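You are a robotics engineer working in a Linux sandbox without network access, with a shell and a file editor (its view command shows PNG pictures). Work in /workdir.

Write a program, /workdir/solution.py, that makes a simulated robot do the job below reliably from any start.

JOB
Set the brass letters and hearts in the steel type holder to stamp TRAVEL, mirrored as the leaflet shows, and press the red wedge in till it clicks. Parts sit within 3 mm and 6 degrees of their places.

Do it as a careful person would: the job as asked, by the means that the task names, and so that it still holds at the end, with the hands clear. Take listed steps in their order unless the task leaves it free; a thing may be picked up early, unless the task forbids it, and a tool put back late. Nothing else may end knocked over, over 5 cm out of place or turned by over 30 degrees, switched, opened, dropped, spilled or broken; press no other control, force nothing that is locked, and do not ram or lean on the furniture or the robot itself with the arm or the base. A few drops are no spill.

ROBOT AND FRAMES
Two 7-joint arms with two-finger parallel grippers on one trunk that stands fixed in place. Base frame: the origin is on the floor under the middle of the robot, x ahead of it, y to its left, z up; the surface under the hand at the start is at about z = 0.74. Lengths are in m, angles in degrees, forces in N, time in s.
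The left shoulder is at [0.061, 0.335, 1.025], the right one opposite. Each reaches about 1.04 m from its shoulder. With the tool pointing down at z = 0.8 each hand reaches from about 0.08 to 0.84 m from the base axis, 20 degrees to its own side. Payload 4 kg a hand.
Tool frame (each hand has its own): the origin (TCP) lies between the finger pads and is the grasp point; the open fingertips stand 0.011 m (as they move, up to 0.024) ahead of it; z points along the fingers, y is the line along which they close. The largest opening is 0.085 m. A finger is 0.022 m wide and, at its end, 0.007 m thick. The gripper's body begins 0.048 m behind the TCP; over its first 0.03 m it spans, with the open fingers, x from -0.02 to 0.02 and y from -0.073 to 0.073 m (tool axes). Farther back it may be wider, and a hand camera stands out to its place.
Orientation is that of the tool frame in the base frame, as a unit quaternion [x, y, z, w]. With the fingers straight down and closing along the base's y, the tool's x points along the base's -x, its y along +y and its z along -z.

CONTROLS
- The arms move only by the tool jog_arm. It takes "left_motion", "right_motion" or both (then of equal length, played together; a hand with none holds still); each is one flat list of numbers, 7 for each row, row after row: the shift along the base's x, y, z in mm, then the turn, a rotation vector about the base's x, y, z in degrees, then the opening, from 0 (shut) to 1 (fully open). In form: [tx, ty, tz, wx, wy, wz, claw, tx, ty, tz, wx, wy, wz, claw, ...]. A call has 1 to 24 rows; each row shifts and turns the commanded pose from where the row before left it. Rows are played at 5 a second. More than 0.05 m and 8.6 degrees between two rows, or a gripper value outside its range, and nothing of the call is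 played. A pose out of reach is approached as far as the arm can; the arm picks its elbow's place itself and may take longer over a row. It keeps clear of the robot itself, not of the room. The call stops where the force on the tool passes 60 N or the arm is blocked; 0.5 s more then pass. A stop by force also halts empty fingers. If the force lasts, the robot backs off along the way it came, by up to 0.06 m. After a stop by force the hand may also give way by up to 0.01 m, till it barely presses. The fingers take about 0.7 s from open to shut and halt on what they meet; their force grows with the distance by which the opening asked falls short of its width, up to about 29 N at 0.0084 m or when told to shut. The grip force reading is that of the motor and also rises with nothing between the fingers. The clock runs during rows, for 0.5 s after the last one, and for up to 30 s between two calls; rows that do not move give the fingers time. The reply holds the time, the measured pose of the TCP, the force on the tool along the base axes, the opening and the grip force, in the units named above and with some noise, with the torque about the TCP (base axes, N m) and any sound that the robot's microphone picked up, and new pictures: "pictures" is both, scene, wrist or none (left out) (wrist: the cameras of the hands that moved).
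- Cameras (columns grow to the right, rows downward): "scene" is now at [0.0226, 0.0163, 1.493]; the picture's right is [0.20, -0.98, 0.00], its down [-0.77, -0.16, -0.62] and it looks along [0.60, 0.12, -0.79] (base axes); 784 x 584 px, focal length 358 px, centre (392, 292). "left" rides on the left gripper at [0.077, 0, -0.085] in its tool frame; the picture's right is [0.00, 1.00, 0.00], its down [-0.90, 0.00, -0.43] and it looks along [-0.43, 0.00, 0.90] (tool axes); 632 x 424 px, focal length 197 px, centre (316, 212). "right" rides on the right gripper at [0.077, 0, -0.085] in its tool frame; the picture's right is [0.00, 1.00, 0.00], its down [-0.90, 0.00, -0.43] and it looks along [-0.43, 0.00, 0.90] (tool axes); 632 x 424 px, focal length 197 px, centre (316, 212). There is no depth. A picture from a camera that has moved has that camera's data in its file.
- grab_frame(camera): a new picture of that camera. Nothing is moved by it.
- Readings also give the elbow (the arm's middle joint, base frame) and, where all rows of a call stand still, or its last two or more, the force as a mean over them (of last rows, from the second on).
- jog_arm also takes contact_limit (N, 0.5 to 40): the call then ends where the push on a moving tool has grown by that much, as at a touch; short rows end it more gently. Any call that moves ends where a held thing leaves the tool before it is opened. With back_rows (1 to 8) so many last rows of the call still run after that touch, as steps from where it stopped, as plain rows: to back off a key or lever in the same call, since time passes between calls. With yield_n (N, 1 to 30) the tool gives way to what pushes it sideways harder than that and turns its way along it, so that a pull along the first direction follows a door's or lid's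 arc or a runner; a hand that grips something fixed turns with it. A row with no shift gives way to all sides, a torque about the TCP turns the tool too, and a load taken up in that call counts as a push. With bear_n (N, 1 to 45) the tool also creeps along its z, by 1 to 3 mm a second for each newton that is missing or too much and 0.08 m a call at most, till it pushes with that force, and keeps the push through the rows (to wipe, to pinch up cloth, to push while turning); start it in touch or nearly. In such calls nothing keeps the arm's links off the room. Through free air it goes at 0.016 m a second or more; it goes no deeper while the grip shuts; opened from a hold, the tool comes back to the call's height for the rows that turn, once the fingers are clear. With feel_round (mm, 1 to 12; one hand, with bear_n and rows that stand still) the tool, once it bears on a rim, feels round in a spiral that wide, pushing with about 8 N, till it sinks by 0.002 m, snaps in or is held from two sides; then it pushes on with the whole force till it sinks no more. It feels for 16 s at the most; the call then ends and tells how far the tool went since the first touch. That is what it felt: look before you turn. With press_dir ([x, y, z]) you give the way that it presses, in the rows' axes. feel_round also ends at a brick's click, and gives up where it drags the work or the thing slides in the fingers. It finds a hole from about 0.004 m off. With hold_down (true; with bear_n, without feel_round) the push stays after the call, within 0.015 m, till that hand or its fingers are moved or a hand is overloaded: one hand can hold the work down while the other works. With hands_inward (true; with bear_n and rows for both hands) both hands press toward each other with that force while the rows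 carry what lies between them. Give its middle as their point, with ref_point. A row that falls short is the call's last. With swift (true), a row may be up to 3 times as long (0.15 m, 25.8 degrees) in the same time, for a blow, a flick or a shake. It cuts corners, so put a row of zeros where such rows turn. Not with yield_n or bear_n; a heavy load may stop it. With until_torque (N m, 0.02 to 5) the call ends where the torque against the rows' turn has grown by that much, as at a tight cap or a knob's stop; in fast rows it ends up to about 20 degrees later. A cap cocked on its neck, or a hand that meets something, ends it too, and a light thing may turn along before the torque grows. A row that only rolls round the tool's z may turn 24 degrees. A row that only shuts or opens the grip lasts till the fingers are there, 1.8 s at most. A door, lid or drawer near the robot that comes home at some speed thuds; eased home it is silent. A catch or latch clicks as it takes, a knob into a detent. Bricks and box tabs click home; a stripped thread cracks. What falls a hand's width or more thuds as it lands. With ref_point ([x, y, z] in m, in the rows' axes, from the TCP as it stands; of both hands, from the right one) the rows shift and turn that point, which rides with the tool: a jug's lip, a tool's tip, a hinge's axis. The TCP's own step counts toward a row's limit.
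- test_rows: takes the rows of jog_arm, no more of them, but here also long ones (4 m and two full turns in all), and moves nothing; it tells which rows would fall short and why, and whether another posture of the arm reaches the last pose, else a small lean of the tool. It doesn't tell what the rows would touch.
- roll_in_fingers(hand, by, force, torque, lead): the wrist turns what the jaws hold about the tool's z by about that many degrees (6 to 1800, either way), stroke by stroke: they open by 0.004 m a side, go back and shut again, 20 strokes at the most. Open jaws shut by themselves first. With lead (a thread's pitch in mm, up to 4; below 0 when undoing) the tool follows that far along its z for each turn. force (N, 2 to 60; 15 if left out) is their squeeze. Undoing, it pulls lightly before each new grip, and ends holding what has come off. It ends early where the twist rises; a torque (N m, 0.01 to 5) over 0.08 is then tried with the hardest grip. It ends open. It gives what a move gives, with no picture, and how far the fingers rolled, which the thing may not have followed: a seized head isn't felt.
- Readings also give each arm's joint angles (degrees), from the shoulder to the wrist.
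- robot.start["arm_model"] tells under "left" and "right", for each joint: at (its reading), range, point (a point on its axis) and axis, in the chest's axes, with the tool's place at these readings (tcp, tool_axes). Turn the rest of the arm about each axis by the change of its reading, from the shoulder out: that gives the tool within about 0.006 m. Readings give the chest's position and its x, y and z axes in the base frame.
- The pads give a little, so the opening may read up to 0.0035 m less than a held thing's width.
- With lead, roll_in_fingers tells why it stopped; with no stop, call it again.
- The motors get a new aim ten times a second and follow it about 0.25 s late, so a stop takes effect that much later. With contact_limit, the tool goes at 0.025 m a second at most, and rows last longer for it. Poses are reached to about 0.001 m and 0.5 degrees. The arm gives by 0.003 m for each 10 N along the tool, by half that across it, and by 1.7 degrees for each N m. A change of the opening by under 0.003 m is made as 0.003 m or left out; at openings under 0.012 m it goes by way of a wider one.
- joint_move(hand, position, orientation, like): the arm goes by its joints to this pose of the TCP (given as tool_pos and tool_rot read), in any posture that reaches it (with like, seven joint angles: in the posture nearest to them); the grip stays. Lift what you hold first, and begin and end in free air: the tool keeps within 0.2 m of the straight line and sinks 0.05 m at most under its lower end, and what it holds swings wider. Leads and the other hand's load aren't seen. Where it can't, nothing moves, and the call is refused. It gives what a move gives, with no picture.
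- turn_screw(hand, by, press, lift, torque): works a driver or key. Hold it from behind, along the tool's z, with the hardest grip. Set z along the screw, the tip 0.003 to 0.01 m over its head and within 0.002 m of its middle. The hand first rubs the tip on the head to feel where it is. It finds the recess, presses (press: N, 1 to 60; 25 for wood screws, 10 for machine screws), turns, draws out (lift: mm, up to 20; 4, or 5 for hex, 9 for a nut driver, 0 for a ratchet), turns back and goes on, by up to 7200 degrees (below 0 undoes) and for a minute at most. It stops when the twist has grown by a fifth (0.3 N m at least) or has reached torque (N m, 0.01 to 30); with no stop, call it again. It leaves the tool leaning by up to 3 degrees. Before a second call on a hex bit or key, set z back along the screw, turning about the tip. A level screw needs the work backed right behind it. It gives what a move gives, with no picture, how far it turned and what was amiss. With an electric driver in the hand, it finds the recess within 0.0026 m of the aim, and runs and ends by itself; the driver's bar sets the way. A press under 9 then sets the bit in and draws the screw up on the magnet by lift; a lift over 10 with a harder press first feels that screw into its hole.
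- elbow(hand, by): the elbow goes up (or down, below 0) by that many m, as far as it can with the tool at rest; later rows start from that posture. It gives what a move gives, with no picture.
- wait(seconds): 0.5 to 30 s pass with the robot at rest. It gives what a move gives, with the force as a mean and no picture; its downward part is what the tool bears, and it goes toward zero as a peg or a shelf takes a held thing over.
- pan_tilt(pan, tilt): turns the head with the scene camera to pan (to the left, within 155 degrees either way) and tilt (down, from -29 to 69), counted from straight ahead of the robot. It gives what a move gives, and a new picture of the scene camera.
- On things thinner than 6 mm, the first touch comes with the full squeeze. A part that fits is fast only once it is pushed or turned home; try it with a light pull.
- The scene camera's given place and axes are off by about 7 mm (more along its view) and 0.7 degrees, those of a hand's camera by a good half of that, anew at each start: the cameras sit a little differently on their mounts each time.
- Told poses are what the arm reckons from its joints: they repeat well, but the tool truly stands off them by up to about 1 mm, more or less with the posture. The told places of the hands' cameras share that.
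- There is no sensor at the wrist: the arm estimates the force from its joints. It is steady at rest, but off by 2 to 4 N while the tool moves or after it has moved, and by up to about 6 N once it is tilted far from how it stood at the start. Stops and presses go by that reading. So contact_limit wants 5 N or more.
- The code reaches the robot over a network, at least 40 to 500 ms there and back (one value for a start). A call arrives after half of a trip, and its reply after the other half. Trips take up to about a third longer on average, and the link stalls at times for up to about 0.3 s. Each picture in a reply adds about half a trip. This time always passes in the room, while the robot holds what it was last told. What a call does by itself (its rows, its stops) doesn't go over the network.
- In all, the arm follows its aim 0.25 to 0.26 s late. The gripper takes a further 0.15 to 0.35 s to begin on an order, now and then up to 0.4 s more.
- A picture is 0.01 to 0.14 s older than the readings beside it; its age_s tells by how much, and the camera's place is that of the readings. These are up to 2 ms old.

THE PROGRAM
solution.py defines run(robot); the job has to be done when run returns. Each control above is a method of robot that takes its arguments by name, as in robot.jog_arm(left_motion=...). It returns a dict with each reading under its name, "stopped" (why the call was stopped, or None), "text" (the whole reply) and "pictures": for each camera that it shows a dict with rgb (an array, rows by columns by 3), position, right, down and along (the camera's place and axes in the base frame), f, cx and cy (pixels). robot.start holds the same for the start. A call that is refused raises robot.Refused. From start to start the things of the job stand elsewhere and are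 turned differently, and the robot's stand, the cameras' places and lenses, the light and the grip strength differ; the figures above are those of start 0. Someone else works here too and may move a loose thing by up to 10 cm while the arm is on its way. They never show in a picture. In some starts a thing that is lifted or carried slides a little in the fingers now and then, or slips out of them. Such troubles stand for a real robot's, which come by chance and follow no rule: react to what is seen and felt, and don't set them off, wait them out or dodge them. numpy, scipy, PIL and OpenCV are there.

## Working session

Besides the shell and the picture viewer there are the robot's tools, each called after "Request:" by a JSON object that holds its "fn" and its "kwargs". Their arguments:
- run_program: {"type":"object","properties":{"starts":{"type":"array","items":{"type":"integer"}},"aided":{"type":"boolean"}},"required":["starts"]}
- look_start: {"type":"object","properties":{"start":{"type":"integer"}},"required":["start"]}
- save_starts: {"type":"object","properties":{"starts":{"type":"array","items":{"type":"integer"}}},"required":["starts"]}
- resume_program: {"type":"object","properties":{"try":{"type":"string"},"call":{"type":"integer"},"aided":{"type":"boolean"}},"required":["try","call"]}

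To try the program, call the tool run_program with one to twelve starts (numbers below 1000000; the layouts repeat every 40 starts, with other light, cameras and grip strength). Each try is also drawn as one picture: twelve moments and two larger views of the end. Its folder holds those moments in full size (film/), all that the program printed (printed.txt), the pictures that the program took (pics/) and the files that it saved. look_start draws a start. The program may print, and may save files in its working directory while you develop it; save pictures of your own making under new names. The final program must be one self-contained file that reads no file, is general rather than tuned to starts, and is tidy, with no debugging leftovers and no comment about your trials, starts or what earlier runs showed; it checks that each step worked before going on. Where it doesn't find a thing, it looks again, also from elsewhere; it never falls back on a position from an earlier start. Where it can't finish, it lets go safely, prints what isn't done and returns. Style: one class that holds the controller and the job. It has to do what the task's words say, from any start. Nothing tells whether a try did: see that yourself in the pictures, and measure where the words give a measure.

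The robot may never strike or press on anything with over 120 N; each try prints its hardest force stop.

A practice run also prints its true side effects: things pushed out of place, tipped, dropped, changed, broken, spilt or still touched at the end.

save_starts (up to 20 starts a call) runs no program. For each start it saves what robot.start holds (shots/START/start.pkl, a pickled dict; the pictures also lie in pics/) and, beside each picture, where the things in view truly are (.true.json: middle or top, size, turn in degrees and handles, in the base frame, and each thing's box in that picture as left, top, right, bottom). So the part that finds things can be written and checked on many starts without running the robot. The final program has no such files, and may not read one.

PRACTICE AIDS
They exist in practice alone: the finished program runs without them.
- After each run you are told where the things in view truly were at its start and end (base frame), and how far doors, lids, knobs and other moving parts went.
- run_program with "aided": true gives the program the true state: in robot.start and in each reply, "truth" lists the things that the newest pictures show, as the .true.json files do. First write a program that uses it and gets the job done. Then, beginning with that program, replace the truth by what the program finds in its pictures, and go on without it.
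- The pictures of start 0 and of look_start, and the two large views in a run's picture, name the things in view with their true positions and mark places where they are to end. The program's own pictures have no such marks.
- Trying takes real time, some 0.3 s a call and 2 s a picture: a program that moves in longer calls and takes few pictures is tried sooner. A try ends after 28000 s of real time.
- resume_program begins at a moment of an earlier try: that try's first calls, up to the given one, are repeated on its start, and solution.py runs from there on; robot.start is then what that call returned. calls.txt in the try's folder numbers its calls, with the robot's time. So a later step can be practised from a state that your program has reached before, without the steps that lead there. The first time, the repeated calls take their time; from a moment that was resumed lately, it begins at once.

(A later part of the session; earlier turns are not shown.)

```bash
cd /workdir; cat src/50_plan.py
```

```text
    # ---------------------------------------------------------------- room for the hand

    def box_of(self, part):
        """A part as a box: (centre, axes, size)."""
        if part.axes is None:
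            return part.centre, np.eye(3), np.array([28, 28, 24]) * MM
        return part.centre, part.axes, part.size

    def holder_boxes(self):
        if self.holder is None:
            return []
        origin, axes = self.holder
        handle = np.array([-HOLDER_SIZE[0] - HANDLE_SIZE[0], 0, HANDLE_SIZE[2]]) / 2
        return [(origin + UP * HOLDER_SIZE[2] / 2, axes, HOLDER_SIZE), (origin + axes @ handle, axes, HANDLE_SIZE)]

    def boxes(self, but=None, only_known=False):
        parts = self.known() if only_known else self.parts
        return [self.box_of(part) for part in parts if part is not but] + self.holder_boxes()

    @staticmethod
    def beyond(points, box):
        """How far points lie outside a box; below 0 inside it."""
        centre, axes, size = box
        excess = np.abs((points - centre) @ axes) - size / 2
        return np.linalg.norm(np.maximum(excess, 0), axis=-1) + np.minimum(excess.max(-1), 0)

    def over_holder(self, point, margin=5 * MM):
        low = np.array([*point[:2], self.table + HOLDER_SIZE[2] / 2])
        return any(self.beyond(low, box) < margin for box in self.holder_boxes())

    def crowding(self, pose, gap, boxes):
        """A cost for how near the hand comes to the table and the boxes."""
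        spheres = np.array(FINGER + PALM) * MM
        spheres[:len(FINGER), 1] += gap / 2
        spheres = np.vstack([spheres, spheres * (1, -1, 1, 1)])
        points, radii = pose[0] + spheres[:, :3] @ pose[1].T, spheres[:, 3]
        room = [(points[:, 2] - radii).min() - self.table] + [(self.beyond(points, box) - radii).min() for box in boxes]
        return np.sum((np.maximum(3 * MM - np.array(room), 0) / (1.3 * MM)) ** 2)

    def burden(self, hand, pose):
        """A cost for how awkward a pose is, and how far it takes the hand into what may be tall things."""
        strain = self.strain(hand, pose)
        return strain + 12 * np.log1p(self.intrusion(pose) / (30 * MM)) if np.isfinite(strain) else strain

    def intrusion(self, pose):
        """How deep the hand dips into the room that tall things may fill, summed over its spheres."""
        spheres = np.array(PALM + [(0, 16, 12, 14)]) * MM
        spheres = np.unique(np.vstack([spheres, spheres * (1, -1, 1, 1)]), axis=0)
        around = np.array([(1, 0, -0.5), (-1, 0, -0.5), (0, 1, -0.5), (0, -1, -0.5)])[:, None] * spheres[:, 3:]
        points = pose[0] + spheres[:, :3] @ pose[1].T + around
        depth = self.height_at(points) - np.maximum(points[..., 2] - self.table, 60 * MM)
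        return np.maximum(depth, 0).max(0).sum()

    # ---------------------------------------------------------------- getting about

    def park(self, hand):
        """Takes a hand up and out to its own side."""
        if hand not in self.parked:
            side = np.sign(self.arms[hand].shoulder[1])
            position, axes = self.aim[hand]
            back = np.array([min(position[0], 0.45), np.clip(position[1], -0.3, 0.3), max(position[2], self.table + 0.2)])
            rest = np.array([0.33, 0.52 * side, self.table + 0.26])
            first = (position + UP * max(0.0, self.table + CRUISE - position[2]), axes)
            self.follow(hand, [first, (back, self.tool_axes(self.yaw_and_lean(axes)[0])), (rest, self.tool_axes(70 * side))])
            if self.twisted(hand):
                self.state = self.robot.joint_move(
                    hand=hand, position=self.state[f"{hand}_tool_pos"], orientation=self.state[f"{hand}_tool_rot"],
                    like=self.robot.start[f"{hand}_joint angles"])
                self.aim[hand] = self.pose(hand)
            self.parked.add(hand)

    def twisted(self, hand):
        """Whether the shoulder has swung so far round that it may run into its stop."""
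        swing, lift = self.state[f"{hand}_joint angles"][:2]
        return abs(swing) > 130 or lift < -30

    def route(self, hand, waypoints):
        poses, start, roll = [], self.aim[hand], self.state[f"{hand}_joint angles"][6]
        for goal in waypoints:
            if np.linalg.norm(goal[0] - start[0]) > 0.2 * MM or self.angle_between(goal[1], start[1]) > 0.2:
                poses += self.turning_line(hand, start, goal, roll, 30 * MM if self.held else 45 * MM)
                roll = self.wrap(roll + self.posture(hand, *goal)[2] - self.posture(hand, *start)[2])
            start = goal
        return poses

    def follow(self, hand, waypoints, **options):
        """Goes through the waypoints. Where the wrist runs into its stop, it is turned back for another try."""
        for _ in range(3):
            if self.play(hand, self.route(hand, waypoints), **options):
                return True
            roll = self.state[f"{hand}_joint angles"][6]
            if self.state["stopped"] or abs(roll) < 170:
                break
            position, axes = self.aim[hand]
            position = np.array([*position[:2], max(position[2], self.table + CRUISE)])
            yaw = self.yaw_and_lean(axes)[0] + 100 * np.sign(roll) * self.arms[hand].sense
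            self.move(hand, (position, axes))
            self.move(hand, (position, self.tool_axes(yaw)))
            waypoints = waypoints[-2:]
        return False

    def travel(self, hand, goal, **options):
        """Takes a hand to a pose over the tops of the parts, round or over what may be tall."""
        for other in HANDS:
            if other != hand or self.twisted(hand):
                self.park(other)
        self.parked.discard(hand)
        routes = []
        for height, cost in ((CRUISE, 0), (0.17, 30 * MM)):
            first, last = ((np.array([*pose[0][:2], max(pose[0][2], self.table + height)]), pose[1])
                           for pose in (self.aim[hand], goal))
            open_ground = np.array([np.clip(min(first[0][0], last[0][0]) - 0.08, 0.4, 0.55),
                                    np.clip(last[0][1], -0.15, 0.15), self.table + max(height, 0.11)])
            routes += [([first, last, goal], cost),
                       ([first, (open_ground, first[1]), (open_ground, last[1]), last, goal], cost + 10 * MM)]
        route, _ = min(routes, key=lambda entry: entry[1] + max(map(self.intrusion, self.route(hand, entry[0])), default=0))
        arrived = self.follow(hand, route, rest=2, **options)
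        if not arrived and not self.dropped():
            self.unreached.append((hand, goal))
        return arrived

    def settle(self, hand, pose):
        """Takes out what is left of the error after a move."""
        for _ in range(3):
            miss = pose[0] - self.pose(hand)[0]
            if np.linalg.norm(miss[:2]) < 0.3 * MM:
                return
            self.play(hand, [(self.aim[hand][0] + miss, pose[1])], rest=1)

    # ---------------------------------------------------------------- looking

    def viewpoint(self, hand, points, eyes, near, turning=True):
        """The easiest pose, like the pose near, with the camera at one of the eyes and all the points in its picture."""
        outward = self.unit((np.mean(points, 0) - self.arms[hand].shoulder) * (1, 1, 0))
        attitudes = [near[1]]
        if turning:
            attitudes += [self.tool_axes(yaw, lean * np.cross(outward, UP))
                          for yaw in range(0, 360, 15) for lean in (0, 10, 20, 32)]
        best, least = None, np.inf
        for axes in attitudes:
            for eye, cost in eyes:
                position = eye - axes @ CAMERA_MOUNT
                local = (points - eye) @ axes @ CAMERA_AXES
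                slopes = local[:, :2] / np.maximum(local[:, 2:], 1e-3)
                cost += self.angle_between(axes, near[1]) / 60 + self.apart(position, near[0]) / 0.15 + 8 * (1 + axes[2, 2])
                low = position[2] + FINGER_REACH * axes[2, 2] < self.table + 48 * MM
                if cost < least and not low and np.all((slopes > (-1.4, -0.93)) & (slopes < (1.4, 0.04))):
                    depth = self.intrusion((position, axes))
                    cost += self.strain(hand, (position, axes)) + depth / (4 * MM)
                    if cost < least and depth < 20 * MM:
                        best, least = (position, axes), cost
        return best

    def look(self, hand, points, eyes, near=None, turning=True):
        """A picture of the points from one of the eyes, or None. What it shows of the parts is noted."""
        for _ in range(3):
            pose = self.viewpoint(hand, points, eyes, near or self.aim[hand], turning)
            if pose is None or self.dropped():
                break
            if self.travel(hand, pose, gap=None if self.held else 40 * MM):
                return self.snapshot(hand)
        return None

    def snapshot(self, camera):
        return self.develop(camera, self.robot.grab_frame(camera=camera)["pictures"][camera])

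    def eyes_over(self, hand, point, heights=(0.165, 0.19, 0.22)):
        """Places for the camera above a point, each with a cost. After each setback they lie somewhere else."""
        point = point + 0.02 * min(self.setbacks, 3) * self.turn(UP, 137 * self.setbacks)[:, 0]
        inward = self.unit((self.arms[hand].shoulder - point) * (1, 1, 0))
        return [(np.array([*point[:2], self.table + height]) + back * inward, back / 0.05 + (height - heights[0]) / 0.03)
                for back in (0, 0.04, 0.08, 0.13) for height in heights]

    def look_at(self, hand, point, eyes=None, near=None):
        view = self.look(hand, point + CORNERS * 36 * MM, eyes or self.eyes_over(hand, point), near)
        if view:
            self.note_parts(view)
        return view

    def hand_for(self, point):
        """The hand to look at a point with: the one that is out already, unless the other is much better placed."""
        spans = {hand: self.apart(point, self.arms[hand].shoulder) for hand in HANDS}
        return min(HANDS, key=lambda hand: spans[hand] + 0.12 * (hand in self.parked or spans[hand] > 0.72))

    def shows(self, view, part):
        """Whether a picture has the colour of a part at its place."""
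        patch = self.lattice((part.centre, np.eye(3)), (7 * MM, 7 * MM), MM)
        return self.flatten(view, self.colour_of(view, part.kind), patch).mean() > 0.2

    def plain(self, view, point):
        """Whether a hand's picture would show a part at this point well."""
        return self.readable(view, point) and self.in_sight(view, point + CORNERS * 26 * MM).all()

    def same_place(self, old, new):
        if old.axes is None:
            return self.apart(old.centre, new.centre) < 22 * MM
        return np.linalg.norm(old.centre - new.centre) < 13 * MM

    def note(self, parts):
        """Puts newly seen parts on the list, in place of what was there."""
        self.parts = parts + [old for old in self.parts if not any(self.same_place(old, new) for new in parts)]
        self.map_heights()

    def note_parts(self, view):
        """Brings the list of parts and leads up to date with a hand's picture."""
        places = [part.centre for part in self.parts if part.kind != "wedge" and not self.over_holder(part.centre)]
        view.read = [part for part in self.read_types(view, places)
                     if self.on_table(part.centre) and not self.over_holder(part.centre)]
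        self.note(view.read)
        self.parts = [part for part in self.parts if part.placed or not self.plain(view, part.centre)
                      or part.axes is not None and self.shows(view, part)]
        for lead in self.spot_parts(view):
            if self.plain(view, lead.centre):
                self.parts = [old for old in self.parts
                              if old.axes is not None or self.apart(old.centre, lead.centre) > 15 * MM] + [lead]
        self.unsearched = [spot for spot in self.unsearched if not self.plain(view, spot)]

    def survey(self):
        """With the arms out of the way, notes the leads that the scene picture gives."""
        for hand in HANDS:
            self.park(hand)
        self.scene = self.snapshot("scene")
        self.mark_bare(self.scene)
        return self.read_scene()

    def read_scene(self):
        leads = self.spot_parts(self.scene)
        self.parts += [lead for lead in leads if not self.over_holder(lead.centre, 12 * MM)
                       and all(self.apart(lead.centre, part.centre) > 22 * MM for part in self.parts)]
        self.bound_heights()
        return leads + [part for part in self.parts if part.axes is not None]

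    def feel_table(self, hand):
        """Finds the table's height with the shut fingertips."""
        spot = self.free_spots(self.holder[0])[0]
        above = (spot + UP * (SHUT_REACH + 14 * MM), self.tool_axes(self.yaw_and_lean(self.aim[hand][1])[0]))
        if self.travel(hand, above, gap=0.0):
            self.shift(hand, -28 * MM * UP, step=2 * MM, contact_limit=6)
            if self.state["stopped"] and abs(self.pose(hand)[0][2] - SHUT_REACH - self.table) > 1.5 * MM:
                self.table = self.pose(hand)[0][2] - SHUT_REACH
            self.shift(hand, 30 * MM * UP)

    def calibrate(self, hand):
        """Finds how a hand's camera sits on its mount, from views of the same types with the wrist turned round."""
        easy = np.array([0.5, 0.3 * self.arms[hand].shoulder[1], 0.0])
        loose = [part.centre for part in self.parts if part.kind != "wedge" and not self.over_holder(part.centre)]
        views = []
        for target in sorted(loose, key=lambda point: self.apart(point, easy))[:5]:
            yaw = self.yaw_and_lean(self.aim[hand][1])[0]
            sense = self.arms[hand].sense * (1 if self.state[f"{hand}_joint angles"][6] > 0 else -1)
            for turn, aside, height in ((0, 0, 0.165), (90, 0.07, 0.165), (180, 0, 0.23), (180, -0.07, 0.165),
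                                        (270, 0, 0.165)):
                near = (target, self.tool_axes(yaw + sense * turn))
                view = self.look_at(hand, target, self.eyes_over(hand, target + aside * near[1][:, 1], (height,)), near)
                if view and view.read:
                    views.append(view)
                    target = min((part.centre for part in view.read), key=lambda point: self.apart(point, target))
                elif turn == 0:
                    break
            if len(views) >= 4 and self.solve_mount(hand, views):
                self.calibrated.add(hand)
                self.parts = [part for part in self.parts if part.view.camera != hand or part.axes is None]
                for view in views:
                    self.place_camera(view, self.mount[hand])
                    self.note_parts(view)
                return
        raise Unfinished(f"the {hand} camera could not be checked")

    def solve_mount(self, hand, views):
        """Sets the mount that makes the views agree on the places of the types. Tells whether there is one."""
< truncated lines 272-376 >
...ew)
        self.count = 0
        for index, (part, centre, axes) in enumerate(self.in_line()):
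            part.placed = (index == self.count < len(LINE) and part.kind == LINE[index] and not part.askew
                           and self.angle_between(axes, np.eye(3)) < 12 and abs(centre[1]) < 3.5 * MM)
            self.count += part.placed

    def read_line(self, hand):
        """Looks at the holder and reads the line; once more from higher up if something in it stays unread."""
        for heights in ((0.165, 0.21, 0.25), (0.2, 0.24)):
            view = self.view_holder(hand, self.holder, 10 * MM, heights) or self.find_holder()
            self.read_channel(view)
            if not any(part.kind is None and self.over_holder(part.centre) for part in self.parts):
                break
        return view

    def examine(self, lead, kind):
        """Looks at a lead from above and, unless that settles it, from four sides to see how it lies."""
        self.examined.append((kind == "wedge", lead.centre))
        hand, centre = self.ready(self.hand_for(lead.centre)), lead.centre
        raised = self.over_holder(centre, 0)
        fallen = kind in self.last_seen and self.apart(centre, self.last_seen[kind]) < 0.3
        views = [self.read_line(hand) if raised else self.look_at(hand, centre)]
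        square = self.heading(self.holder[1][:, 0])
        if views[0] is None:
            return
        if not raised and (outline := self.outline(views[0], kind, centre)):
            box = self.fit_lying([outline], kind, centre)
            centre, square = box.centre, self.heading(box.axes[:, np.abs(box.axes[2]).argmin()])
            if box.match < (-4 if fallen else -2.2):
                return
        elif not fallen:
            return
        for turn in (45, 135, 225, 315):
            settled = any(self.apart(part.centre, centre) < 8 * MM for part in self.loose())
            if settled or kind != self.wanted() or turn == 45 and not self.leads_near(centre, 30 * MM):
                return
            eyes = [(np.array([*centre[:2], self.table + height]) + span * self.turn(UP, square + turn)[:, 0], cost)
                    for span, height, cost in ((0.13, 0.16, 0), (0.1, 0.16, 1), (0.12, 0.2, 2), (0.07, 0.17, 4))]
            views += filter(None, [self.look_at(hand, centre, eyes)])
        outlines = [] if raised else list(filter(None, (self.outline(view, kind, centre) for view in views)))
        part = self.fit_part(outlines, kind, centre)
        if fallen and (part is None or self.over_holder(part.centre)):
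            part = self.carve(views, kind, centre)
        if part and (kind == "wedge" or part.askew or fallen and part.axes[2, 2] < 0.5):
            self.note([part])

    def leads_near(self, point, distance):
        return [part for part in self.parts if part.axes is None and self.apart(part.centre, point) < distance]

    def known(self):
        return [part for part in self.parts if part.axes is not None]

    def best_lead(self, kind, expected, attempt):
        """The lead of a kind's colour that is nearest to where it is expected, and that this attempt hasn't tried."""
        red = kind == "wedge"
        tried = [point for was_red, point in self.examined if was_red == red]
        leads = [lead for lead in self.leads_near(self.holder[0], 0.45 + 0.05 * attempt) if (lead.kind == "wedge") == red
                 and sum(self.apart(lead.centre, point) < 18 * MM for point in tried) <= attempt]
        return min(leads, default=None,
                   key=lambda lead: self.apart(lead.centre, expected) + self.height_at(lead.centre[None])[0])

    def loose(self):
        """The known parts that don't yet stand in their places."""
        return [part for part in self.known() if not part.placed]

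    def wanted(self):
        return (LINE + ("wedge",))[self.count]

    def find(self, kind):
        """A loose part of this kind, after a search for all of them that the line needs; None if it needs none now."""
        for attempt in range(4):
            if attempt:
                self.setbacks += 1
                self.turn_head(attempt)
                self.survey()
            expected = np.array([*self.last_seen.get(kind, self.holder[0])[:2], self.table + TYPE_HEIGHT / 2])
            radius = 0.1 * attempt + 0.13 * (kind in self.last_seen)
            self.unsearched = [spot for spot in self.lattice((expected, np.eye(3)), (radius, radius), 0.04).reshape(-1, 3)
                               if self.apart(spot, expected) < radius and self.height_at(spot[None])[0] < 60 * MM
                               and self.on_table(spot)]
            for _ in range(30):
                if kind != self.wanted():
                    return None
                loose = [part for part in self.loose() if part.kind == kind]
                if loose and (attempt > 1 or len(loose) >= LINE[self.count:].count(kind)):
                    return min(loose, key=lambda part: self.apart(part.centre, self.holder[0]) - self.over_holder(part.centre))
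                lead = self.best_lead(kind, expected, attempt)
                self.unsearched.sort(key=lambda spot: self.apart(spot, expected))
                if lead and (not self.unsearched or self.apart(lead.centre, expected) < radius + 0.1):
                    self.examine(lead, kind)
                elif self.unsearched:
                    spot = self.unsearched.pop(0)
                    self.look_at(self.ready(self.hand_for(spot)), spot)
                else:
                    break
        raise Unfinished(f"the {kind} was not found")

    def confirm(self, part, plan):
        """The part as the hand that is to take it sees it just before, or None if it isn't as it was."""
        self.ready(plan.hand)
        self.last_seen[part.kind] = part.centre
        view = self.look_at(plan.hand, part.centre, near=plan.pose)
        if view is None:
            return None
        self.parts = [other for other in self.parts if not self.same_place(other, part)]
        seen = []
        if part.askew:
            seen = [part] if self.shows(view, part) else []
        elif part.match > 0:
            face = (part.centre + part.axes[:, 2] * TYPE_HEIGHT / 2, part.axes)
            seen = [again for again in self.read_plane(view, face, (10 * MM, 10 * MM)) if again.kind == part.kind]
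        elif outline := self.outline(view, part.kind, part.centre):
            again = self.fit_outline([outline], part.kind, (part.centre, part.axes))
            shift = self.apart(again.centre, part.centre)
            if again.match > -1.2 and shift < 4 * MM:
                seen = [again]
            elif shift < 7 * MM and part.axes[2, 2] < 0.98:
                seen = [part]
        if not seen:
            return self.note_parts(view)
        self.note(seen[:1])
        return seen[0]

    # ---------------------------------------------------------------- planning a move

    def free_spots(self, near, but=None):
        """Places on the table with room all round that both hands reach well, the best first."""
        points = self.lattice((np.array([0.5, 0.0, self.table]), np.eye(3)), (0.12, 0.24), 0.02).reshape(-1, 3)
        room = np.minimum(np.min([self.beyond(points, box) for box in self.boxes(but)], 0), 0.08)
        edge = self.height_at(points, ndimage.maximum_filter(self.heights, 11))
        brink = np.array([not self.on_table(point - (0.13, 0, 0)) for point in points])
        cost = (((0.08 - room) / 0.02) ** 2 + edge / 0.05 + 3 * brink + np.abs(points[:, 1]) / 0.1
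                + np.abs(points[:, 0] - 0.48) / 0.1 + np.linalg.norm((points - near)[:, :2], axis=1) / 0.3)
        spots = []
        for point in points[np.argsort(cost)]:
            if len(spots) < 3 and all(self.apart(point, other) > 0.06 for other in spots):
                spots.append(point)
        return spots

    def grip_on(self, part, hand, closing, tilt, tip, boxes):
        """A grip with the fingertips' middle at tip, leaned about the line along which the fingers close."""
        axes = self.turn(closing, tilt) @ np.array([np.cross(closing, -UP), closing, -UP]).T
        pose = (tip - FINGER_REACH * axes[:, 2], axes)
        width = np.abs(closing @ part.axes) @ part.size
        grip = SimpleNamespace(part=part, hand=hand, pose=pose, width=width, cost=self.burden(hand, pose), goal=None,
                               seat=self.seat_of(part, pose), opening=width + 13 * MM, detour=False)
        if np.isfinite(grip.cost):
            cost, grip.opening = min((self.crowding(pose, width + play * MM, boxes) + extra, width + play * MM)
                                     for play, extra in ((13, 0), (9, 0.5), (6, 2)))
            grip.cost += cost + 0.5 * self.crowding(pose, width - 6 * MM, boxes) + 0.5 * (hand in self.parked)
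        return grip

    def seat_of(self, part, pose):
        """The pose that a part has in the hand once the fingers have shut on it and squared it."""
        centre, axes = self.relative(pose, (part.centre, part.axes))
        across = axes[:, np.abs(axes[1]).argmax()]
        return centre * (1, 0, 1), Rotation.from_rotvec(np.cross(across, (0, np.sign(across[1]), 0))).as_matrix() @ axes

    def tool_for(self, seat, pose):
        """The tool's pose that brings a part with this seat in the hand to a pose."""
        axes = pose[1] @ seat[1].T
        return pose[0] - axes @ seat[0], axes

    def plan(self, part, hands=HANDS):
        """The best next move for a part: into the holder, or else to a free spot, nearer to upright if it can be."""
        boxes = [box for box in self.boxes(part) if self.apart(box[0], part.centre) < 0.35]
        height = np.abs(part.axes[2]) @ part.size
        level = [self.unit(axis * (1, 1, 0)) for axis in part.axes.T if abs(axis[2]) < 0.8]
        closings = [sign * axis for axis in level for sign in (1, -1)]
        plans = []
        if part.axes[2, 2] > 0.98 and not part.askew and part.kind == self.wanted() and not self.strays(part):
            plans = self.insertions(part, hands, closings, height, boxes)
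        elif part.axes[2, 2] < 0.98:
            plans = self.tippings(part, hands, closings, height, boxes)
        best, detour = self.cheapest(plans), DETOUR * (1 + self.detours)
        if best is None or best.cost > detour:
            removal = self.cheapest(self.removals(part, hands, closings, height, boxes))
            if removal and (best is None or removal.cost + detour < best.cost):
                best, removal.detour = removal, not part.askew
        return best

    @staticmethod
    def cheapest(plans):
        return min((plan for plan in plans if plan.cost < 80), key=lambda plan: plan.cost, default=None)

    def insertions(self, part, hands, closings, height, boxes):
        grips = []
        place = self.compose(self.holder, self.place_of(self.count))
        forward = self.unit(part.axes[:, 0] * (1, 1, 0))
        for hand, closing, tilt in itertools.product(hands, closings, (0, 6, -6, 12, -12, 18, -18)):
            if abs(closing @ part.axes[:, 1]) > 0.9:
                # The fingers stay above the rim, and flush with the side that meets the line.
                backward_lean = max(0.0, self.turn(closing, tilt)[:, 2] @ -forward)
                offset = FINGER_HALF_WIDTH - part.size[0] / 2 + MM + 8 * MM * backward_lean
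                rise = HOLDER_SIZE[2] - CHANNEL_FLOOR + 1.5 * MM + FINGER_HALF_WIDTH * abs(np.sin(np.radians(tilt)))
                tip = part.centre + offset * forward + (rise - height / 2) * UP
                grips.append(self.grip_on(part, hand, closing, tilt, tip, boxes))
                pose = self.tool_for(grips[-1].seat, place)
                grips[-1].cost += self.burden(hand, pose) + abs(tilt) / 8
        return grips

    @staticmethod
    def resting(part, spot, axes):
        """The pose of a part that rests on a spot of the table with these axes."""
        return spot + UP * (np.abs(axes[2]) @ part.size / 2 + 4 * MM * part.askew), axes

    def with_goal(self, grips, goals):
        """Gives each of the best grips its best goal: a free spot, with one of the attitudes goals(grip)."""
        grips = sorted((grip for grip in grips if np.isfinite(grip.cost)), key=lambda grip: grip.cost)[:8]
        if grips:
            spots, boxes = self.free_spots(grips[0].part.centre, grips[0].part), self.boxes(grips[0].part)
        for grip in grips:
            least = np.inf
            for rank, spot in enumerate(spots):
                for axes in goals(grip):
                    goal = self.resting(grip.part, spot, axes)
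                    pose = self.tool_for(grip.seat, goal)
                    cost = rank / 2 + self.burden(grip.hand, pose) + self.angle_between(pose[1], grip.pose[1]) / 180
                    if cost < least and (cost := cost + self.crowding(pose, grip.opening, boxes)) < least:
                        least, grip.goal = cost, goal
            grip.cost += least
        return grips

    def tippings(self, part, hands, closings, height, boxes):
        grips = []
        for hand, closing, tilt in itertools.product(hands, closings, (55, -55, 35, -35)):
            roll = self.turn(closing, -90 * np.sign(tilt))
            if (roll @ part.axes)[2, 2] > part.axes[2, 2] + 0.5:
                rise = max(2.5 * MM + FINGER_HALF_WIDTH * abs(np.sin(np.radians(tilt))) - height / 2, 0)
                grips.append(self.grip_on(part, hand, closing, tilt, part.centre + rise * UP + 1.5 * MM * roll[2], boxes))
                grips[-1].rolled = roll @ grips[-1].pose[1] @ grips[-1].seat[1]
        return self.with_goal(grips, lambda grip: [self.turn(UP, yaw) @ grip.rolled for yaw in range(0, 360, 20)])

    def removals(self, part, hands, closings, height, boxes):
        grips = []
        if part.askew:  # its box may reach well above it, so the fingers go to the foot
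            depths = [(height + 0.5 * MM, 0), (height - 2 * MM, 6), (height - 5 * MM, 14)]
        else:
            depths = [(11.5 * MM, 0), (7 * MM, 2), (4.5 * MM, 5)]
        for hand, closing, tilt, offset, (depth, cost) in itertools.product(
                hands, closings, (0, 12, -12, 25, -25), (0, 5, -5, 9, -9), depths):
            rise = height / 2 - depth + 0.7 * FINGER_HALF_WIDTH * abs(np.sin(np.radians(tilt)))
            grips.append(self.grip_on(part, hand, closing, tilt,
                                      part.centre + offset * MM * np.cross(closing, UP) + rise * UP, boxes))
            grips[-1].cost += cost + abs(tilt) / 12 + (offset / 6) ** 2 + part.askew * grips[-1].width / (4 * MM)
        if abs(part.axes[2, 2]) > 0.9:
            turn = self.heading(self.holder[1][:, 1]) - self.heading(part.axes[:, 1])
        else:
            turn = 90 - self.heading(part.axes[:, 2])
        return self.with_goal(grips, lambda grip: [self.turn(UP, turn + half) @ grip.pose[1] @ grip.seat[1]
                                                   for half in (0, 180)])
```

```bash
cd /workdir; cat src/60_job.py; ls src; wc -l src/*
```

```text
    # ---------------------------------------------------------------- handling

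    def dropped(self):
        """Whether the fingers have lost the part that they were carrying."""
        return self.held is not None and self.state[f"{self.held.hand}_finger_gap"] < 10 * MM

    def take(self, grip):
        """Picks a part up. Tells whether the hand has it."""
        hand, (position, axes) = grip.hand, grip.pose
        above = (position + 26 * MM * UP, axes)
        if not self.travel(hand, above, gap=grip.opening):
            return False
        self.parts = [part for part in self.parts if part is not grip.part]
        self.settle(hand, above)
        self.shift(hand, (position[2] - self.pose(hand)[0][2]) * UP, step=5 * MM, contact_limit=8)
        if self.pose(hand)[0][2] < position[2] + 2 * MM:
            self.settle(hand, grip.pose)
            self.play(hand, [], gap=0.0, rest=2)
            self.held = grip
            grip.seat = self.seat_of(grip.part, (self.pose(hand)[0], axes))
            if not self.dropped() and (grip.goal or self.state[f"{hand}_finger_gap"] < grip.width + 3 * MM):
                self.shift(hand, 30 * MM * UP, step=10 * MM)
                if not self.dropped():
                    return True
        if grip.goal or not self.held:
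            self.unreached.append((hand, grip.pose))
        self.let_go(grip)
        return False

    def let_go(self, grip):
        """Opens the fingers, draws them up, and leaves a lead to the part that was in them."""
        centre = np.append(self.compose(self.pose(grip.hand), grip.seat)[0][:2], self.table + TYPE_HEIGHT / 2)
        self.parts.append(self.new_part("wedge" if grip.part.kind == "wedge" else None, centre, view=grip.part.view))
        self.last_seen[grip.part.kind] = centre
        self.examined = [entry for entry in self.examined if self.apart(entry[1], centre) > 0.15]
        self.held = None
        self.play(grip.hand, [], gap=min(grip.opening, grip.width + 9 * MM), rest=1)
        self.shift(grip.hand, 28 * MM * UP, step=10 * MM)

    def put_down(self, goal):
        """Sets the held part on the table at a pose, or turned from it if the arm doesn't get there."""
        grip = self.held
        for turn in (0, 40, -40, 90, -90, 180):
            position, axes = self.tool_for(grip.seat, (goal[0], self.turn(UP, turn) @ goal[1]))
            if turn and self.burden(grip.hand, (position, axes)) + self.crowding((position, axes), 0, self.boxes()) > 8:
                continue
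            if self.travel(grip.hand, (position + 18 * MM * UP, axes)) or self.dropped():
                break
        if not self.dropped():
            left = self.pose(grip.hand)[0][2] - position[2] + 2.5 * MM
            self.shift(grip.hand, -left * UP, step=3 * MM, contact_limit=6)
        self.let_go(grip)

    def set_aside(self):
        """Puts the held part down on a free spot, to be taken afresh."""
        grip = self.held
        if self.dropped():
            return self.let_go(grip)
        position, axes = self.compose(self.pose(grip.hand), grip.seat)
        self.put_down(self.resting(grip.part, self.free_spots(position)[0], axes))

    def glance_at_holder(self, place):
        """Checks the holder's pose with the tool turned as it will be to set the held part. Tells whether it could."""
        end = np.sign(place[0][0]) * HOLDER_SIZE[0] / 2
        stretch = np.array([(end * share, side * HOLDER_SIZE[1] / 2, HOLDER_SIZE[2])
                            for share in (1.05, -0.25) for side in (-1, 1)])
        near = self.tool_for(self.held.seat, self.compose(self.holder, place))
        eyes = [(self.holder[0] + self.holder[1] @ (along, 0, height), (height - 0.17) / 0.02)
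                for along in np.arange(-0.2, 0.2, 0.01) for height in (0.15, 0.17, 0.19, 0.21)
                if height - (near[1] @ CAMERA_MOUNT)[2] > CRUISE - 8 * MM]
        view = self.look(self.held.hand, self.holder[0] + stretch @ self.holder[1].T, eyes, near, turning=False)
        pose, clarity = self.fit_holder(view, self.holder, (7 * MM, 7 * MM)) if view else (None, 0)
        if clarity < HOLDER_CLARITY or self.apart(pose[0], self.holder[0]) > 3 * MM:
            return False
        self.move_holder(pose)
        return True

    def insert(self):
        """Brings the held part over the holder, takes a last look, and sets it in its place. Tells whether it did."""
        grip, place = self.held, self.place_of(self.count)
        if (self.glance_at_holder(place) or self.view_holder(grip.hand, self.holder, 10 * MM)) and self.lower_in(place):
            self.let_go(grip)
            return True
        self.set_aside()
        return False

    def lower_in(self, place):
        """Lowers the held part into the channel and slides it up to the line. Tells whether it went in."""
        grip, hand = self.held, self.held.hand
        forward = self.holder[1][:, 0]
        wedge = grip.part.kind == "wedge"
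        position, axes = self.tool_for(grip.seat, self.compose(self.holder, place))
        above = (position + (0.5 if wedge else 3) * MM * forward + 28 * MM * UP, axes)
        if not self.travel(hand, above) or self.dropped():
            return False
        self.settle(hand, above)
        self.shift(hand, (position[2] - 0.3 * MM - self.pose(hand)[0][2]) * UP, step=3 * MM, contact_limit=8)
        self.report("down", position)
        reached = self.pose(hand)[0]
        if reached[2] > position[2] + 6 * MM:
            self.shift(hand, 30 * MM * UP, step=10 * MM)
            return False
        if not wedge:
            left = (position - 0.8 * MM * forward - reached) @ forward
            self.shift(hand, (reached[2] + 0.3 * MM - self.aim[hand][0][2]) * UP)
            self.shift(hand, left * forward, step=MM, rest=1)
            self.report("slid", position)
        return True

    def point_at(self, hand, tip, shy=0.0):
        """Brings the shut fingertips, pointing down and set along the line, to a point. Gives the hand, or None.

        Where they have to lean so that their edge toward the handle is the lowest, they go farther from it by shy.
        """
        options = []
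        forward, across = self.holder[1].T[:2]
        for other, sign, tilt in itertools.product(sorted(self.calibrated), (1, -1), (0, 5, -5, 10, -10, 15, -15)):
            axes = self.turn(across, tilt) @ np.array([np.cross(sign * across, -UP), sign * across, -UP]).T
            pose = (tip + shy * (tilt < 0) * forward - SHUT_REACH * axes[:, 2], axes)
            cost = self.burden(other, pose) + abs(tilt) + (other != hand)
            options.append((cost + self.angle_between(axes, self.aim[other][1]) / 180, other, pose))
        _, hand, pose = min(options, key=lambda option: option[0])
        if not self.travel(hand, pose, gap=0.0):
            return None
        self.settle(hand, pose)
        return hand

    def close_up(self, hand):
        """Pushes the line up to the handle's end if there is a gap in it. Tells whether it did."""
        if self.count == 0 or len(self.in_line()) > self.count:
            return False
        part, centre, _ = self.in_line()[-1]
        slack = centre[0] - self.place_of(self.count - 1)[0][0]
        behind = centre[0] + part.size[0] / 2 + FINGER_HALF_WIDTH + 4 * MM
        tip = self.holder[0] + self.holder[1] @ (behind, 0, HOLDER_SIZE[2] + 4 * MM)
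        if slack < 1.8 * MM or any(lead.axes is None and self.over_holder(lead.centre) for lead in self.parts):
            return False
        hand = self.point_at(hand, tip + 18 * MM * UP)
        if hand:
            if self.shift(hand, -18 * MM * UP, step=4 * MM, contact_limit=6):
                self.shift(hand, -(slack + 5 * MM) * self.holder[1][:, 0], step=2 * MM, rest=1)
                self.shift(hand, 4 * MM * self.holder[1][:, 0])
            self.shift(hand, 25 * MM * UP)
        return True

    def press_wedge(self, hand):
        """Presses the wedge straight down with the shut fingertips, harder and harder till it clicks."""
        place = self.compose(self.holder, self.place_of(len(LINE)))[0]
        tip = place + 7.5 * MM * self.holder[1][:, 0] + UP * (WEDGE_SIZE[2] / 2 + 14 * MM)
        hand = self.point_at(hand, tip, shy=6 * MM)  # a push on its side toward the line would jam it
        if hand is None:
            return
        (position, axes), idle = self.aim[hand], self.force(hand)
        self.shift(hand, -16 * MM * UP, step=2 * MM, contact_limit=6)
        self.pressing = position[2] - self.pose(hand)[0][2] > 9 * MM  # any higher, and it isn't in its slot
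        for push in range(10, 50, 5):
            if self.pressing and not self.clicked:
                self.shift(hand, 0.35 * MM * (self.force(hand) - idle) * (1, 1, 0), rest=6, bear_n=push)
                self.report("press", position)
        self.move(hand, (position + 15 * MM * UP, axes), step=8 * MM)
        self.pressing = False
        self.shift(hand, 35 * MM * UP, rest=2)

    def lock(self, hand):
        """Presses the wedge if it shows in its slot behind the whole line, and looks at the result."""
        for _ in range(2):
            view = self.read_line(hand)
            self.report("line", view)
            top = self.compose(self.holder, self.place_of(len(LINE)))[0] + UP * WEDGE_SIZE[2] / 2
            if self.clicked or self.count < len(LINE) or not self.shows(view, self.new_part("wedge", top)):
                return
            self.press_wedge(hand)
        self.read_line(hand)

    # ---------------------------------------------------------------- the job

    def advance(self):
        """Makes one move with the part that is next in turn."""
        part = self.find(self.wanted())
        if part and not part.askew and self.strays(part):
            part = self.strays(None)[-1]
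        plan = part and self.plan(part)
        if part and not plan:
            if self.setbacks > 3:
                raise Unfinished(f"no hand can take the {part.kind}")
            part.kind, part.axes = part.kind if part.kind == "wedge" else None, None
        part = plan and self.confirm(part, plan)
        plan = part and self.plan(part, [plan.hand])
        self.report("plan", plan)
        self.setbacks += 1
        if not plan or not self.take(plan):
            return
        self.setbacks = 0
        self.detours = self.detours + plan.detour if plan.goal else 0
        if plan.goal:
            self.put_down(plan.goal)
            return
        self.clicked = False
        if self.insert() and part.kind == "wedge":
            return self.lock(plan.hand)
        self.report("line", self.read_line(plan.hand))
        if self.close_up(plan.hand):
            self.report("line", self.read_line(plan.hand))

    def report(self, what, value):
        pass

    def run(self):
        try:
            self.find_holder()
            for _ in range(60):
                self.advance()
                if self.clicked:
                    print("TRAVEL is set, and the wedge has clicked.", self.count)
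                    break
        except (Unfinished, self.robot.Refused) as trouble:
            print(f"Not finished: {trouble}.")
            if self.held:
                self.set_aside()
        for hand in HANDS:
            self.park(hand)


def run(robot):
    TypeSetter(robot).run()
10_head.py
20_types.py
25_error.py
30_motion.py
40_vision.py
50_plan.py
60_job.py
   55 src/10_head.py
   34 src/20_types.py
    4 src/25_error.py
  173 src/30_motion.py
  434 src/40_vision.py
  627 src/50_plan.py
  226 src/60_job.py
 1553 total
```

```bash
cd /workdir; sed -n 268,380p src/50_plan.py
```

```text
        raise Unfinished(f"the {hand} camera could not be checked")

    def solve_mount(self, hand, views):
        """Sets the mount that makes the views agree on the places of the types. Tells whether there is one."""
        marks, tracks = [], []
        for view in views:
            self.place_camera(view, self.mount[hand])
            for part in view.read:
                face = part.centre + UP * TYPE_HEIGHT / 2
                same = [index for index, (kind, place) in enumerate(marks)
                        if kind == part.kind and self.apart(place, face) < 28 * MM]
                marks += [] if same else [(part.kind, face)]
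                tracks.append((view, self.project(view, face), same[0] if same else len(marks) - 1))

        def misfit(unknowns):
            errors = []
            for view, pixel, index in tracks:
                self.place_camera(view, unknowns[:6])
                errors += [*(self.cast(view, pixel, marks[index][1][2]) - marks[index][1])[:2] / MM
                           - unknowns[6 + 2 * index:8 + 2 * index]]
            return np.concatenate([errors, unknowns[:6] * (0.03, 0.03, 0.03, 0.4, 0.4, 0.4)])

        fit = least_squares(misfit, np.zeros(6 + 2 * len(marks)), loss="soft_l1", f_scale=0.4)
        sound = len(tracks) - len(marks) >= 5 and np.percentile(np.abs(fit.fun[:-6]), 85) < 0.6
        if sound:
            self.mount[hand] = fit.x[:6]
        return sound

    def ready(self, hand):
        """The hand, once its camera has been checked."""
        if not self.calibrated:
            self.feel_table(hand)
        if hand not in self.calibrated:
            self.calibrate(hand)
        return hand

    # ---------------------------------------------------------------- finding the holder and the parts

    def move_holder(self, pose):
        """Notes a new pose of the holder, which takes along what is in it."""
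        for part in self.known():
            if self.over_holder(part.centre, 0):
                part.centre, part.axes = self.compose(pose, self.relative(self.holder, (part.centre, part.axes)))
        self.holder = pose
        self.map_heights()

    def view_holder(self, hand, guess, reach, heights=(0.165, 0.21, 0.25)):
        """Looks at the whole holder and notes its pose. Gives the picture, or None if the holder isn't there."""
        for _ in range(3):
            points = guess[0] + UP * HOLDER_SIZE[2] + (CORNERS * (HOLDER_SIZE + 2 * reach) * (1, 1, 0)) @ guess[1].T
            eyes = [(eye + along * guess[1][:, 0], cost) for along in (-0.02, 0, 0.02)
                    for eye, cost in self.eyes_over(hand, guess[0], heights)]
            view = self.look(hand, points, eyes)
            pose, clarity = self.fit_holder(view, guess, (0.1, reach)) if view else (None, 0)
            if clarity < HOLDER_CLARITY:
                break
            if np.all(np.abs(self.relative(guess, pose)[0]) < reach - MM):
                self.move_holder(pose)
                return view
            guess = pose
        return None

    def find_holder(self):
        """Finds the holder in the scene picture, and then from close by."""
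        first = self.holder is None
        for attempt in range(4):
            if attempt:
                self.turn_head(attempt)
            for guess in self.spot_holders(self.survey()):
                if first:
                    self.holder = guess
                    self.bound_heights()
                view = self.view_holder(self.ready(self.hand_for(guess[0])), guess, 30 * MM)
                if view and first:
                    self.mount["scene"][:3] = (self.holder[0] - guess[0]) @ self.scene.axes / MM
                    self.place_camera(self.scene, self.mount["scene"])
                    self.parts = self.known()
                    self.read_scene()
                if view:
                    return view
        raise Unfinished("the holder was not found")

    def turn_head(self, attempt):
        pan, tilt = self.robot.start["head pan, tilt"]
        self.state = self.robot.pan_tilt(pan=pan + 12 * (-1) ** attempt * (attempt % 3), tilt=min(tilt + 4, 65))

    def in_line(self):
        """The known parts in the channel, from the handle on, each with its pose in the holder."""
        placed = [(part, *self.relative(self.holder, (part.centre, part.axes))) for part in self.known()]
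        inside = [entry for entry in placed if np.all(np.abs(entry[1][:2]) < CHANNEL_MOUTH / 2)]
        return sorted(inside, key=lambda entry: entry[1][0])

    def strays(self, but):
        """The known parts in the channel, but one, that don't belong where they are."""
        return [part for part, _, _ in self.in_line() if not part.placed and part is not but]

    def place_of(self, index):
        """The pose in the holder of the part with this number, the wedge being the last."""
        sizes = [self.size_of(kind) for kind in (LINE + ("wedge",))[:index + 1]]
        along = sum(size[0] for size in sizes) - sizes[-1][0] / 2 - CHANNEL_LENGTH / 2
        return np.array([along, 0.0, CHANNEL_FLOOR + sizes[-1][2] / 2]), np.eye(3)

    def read_channel(self, view):
        """Reads the types in the channel and counts those that stand right, from the handle on."""
        plane = (self.holder[0] + UP * (CHANNEL_FLOOR + TYPE_HEIGHT), self.holder[1])
        self.parts = [part for part in self.parts if part.axes is None
                      or not (self.over_holder(part.centre, 0) and self.plain(view, part.centre))]
        self.note(self.read_plane(view, plane, (CHANNEL_LENGTH / 2, 4 * MM)))
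        self.note_parts(view)
        self.count = 0
        for index, (part, centre, axes) in enumerate(self.in_line()):
            part.placed = (index == self.count < len(LINE) and part.kind == LINE[index] and not part.askew
                           and self.angle_between(axes, np.eye(3)) < 12 and abs(centre[1]) < 3.5 * MM)
```

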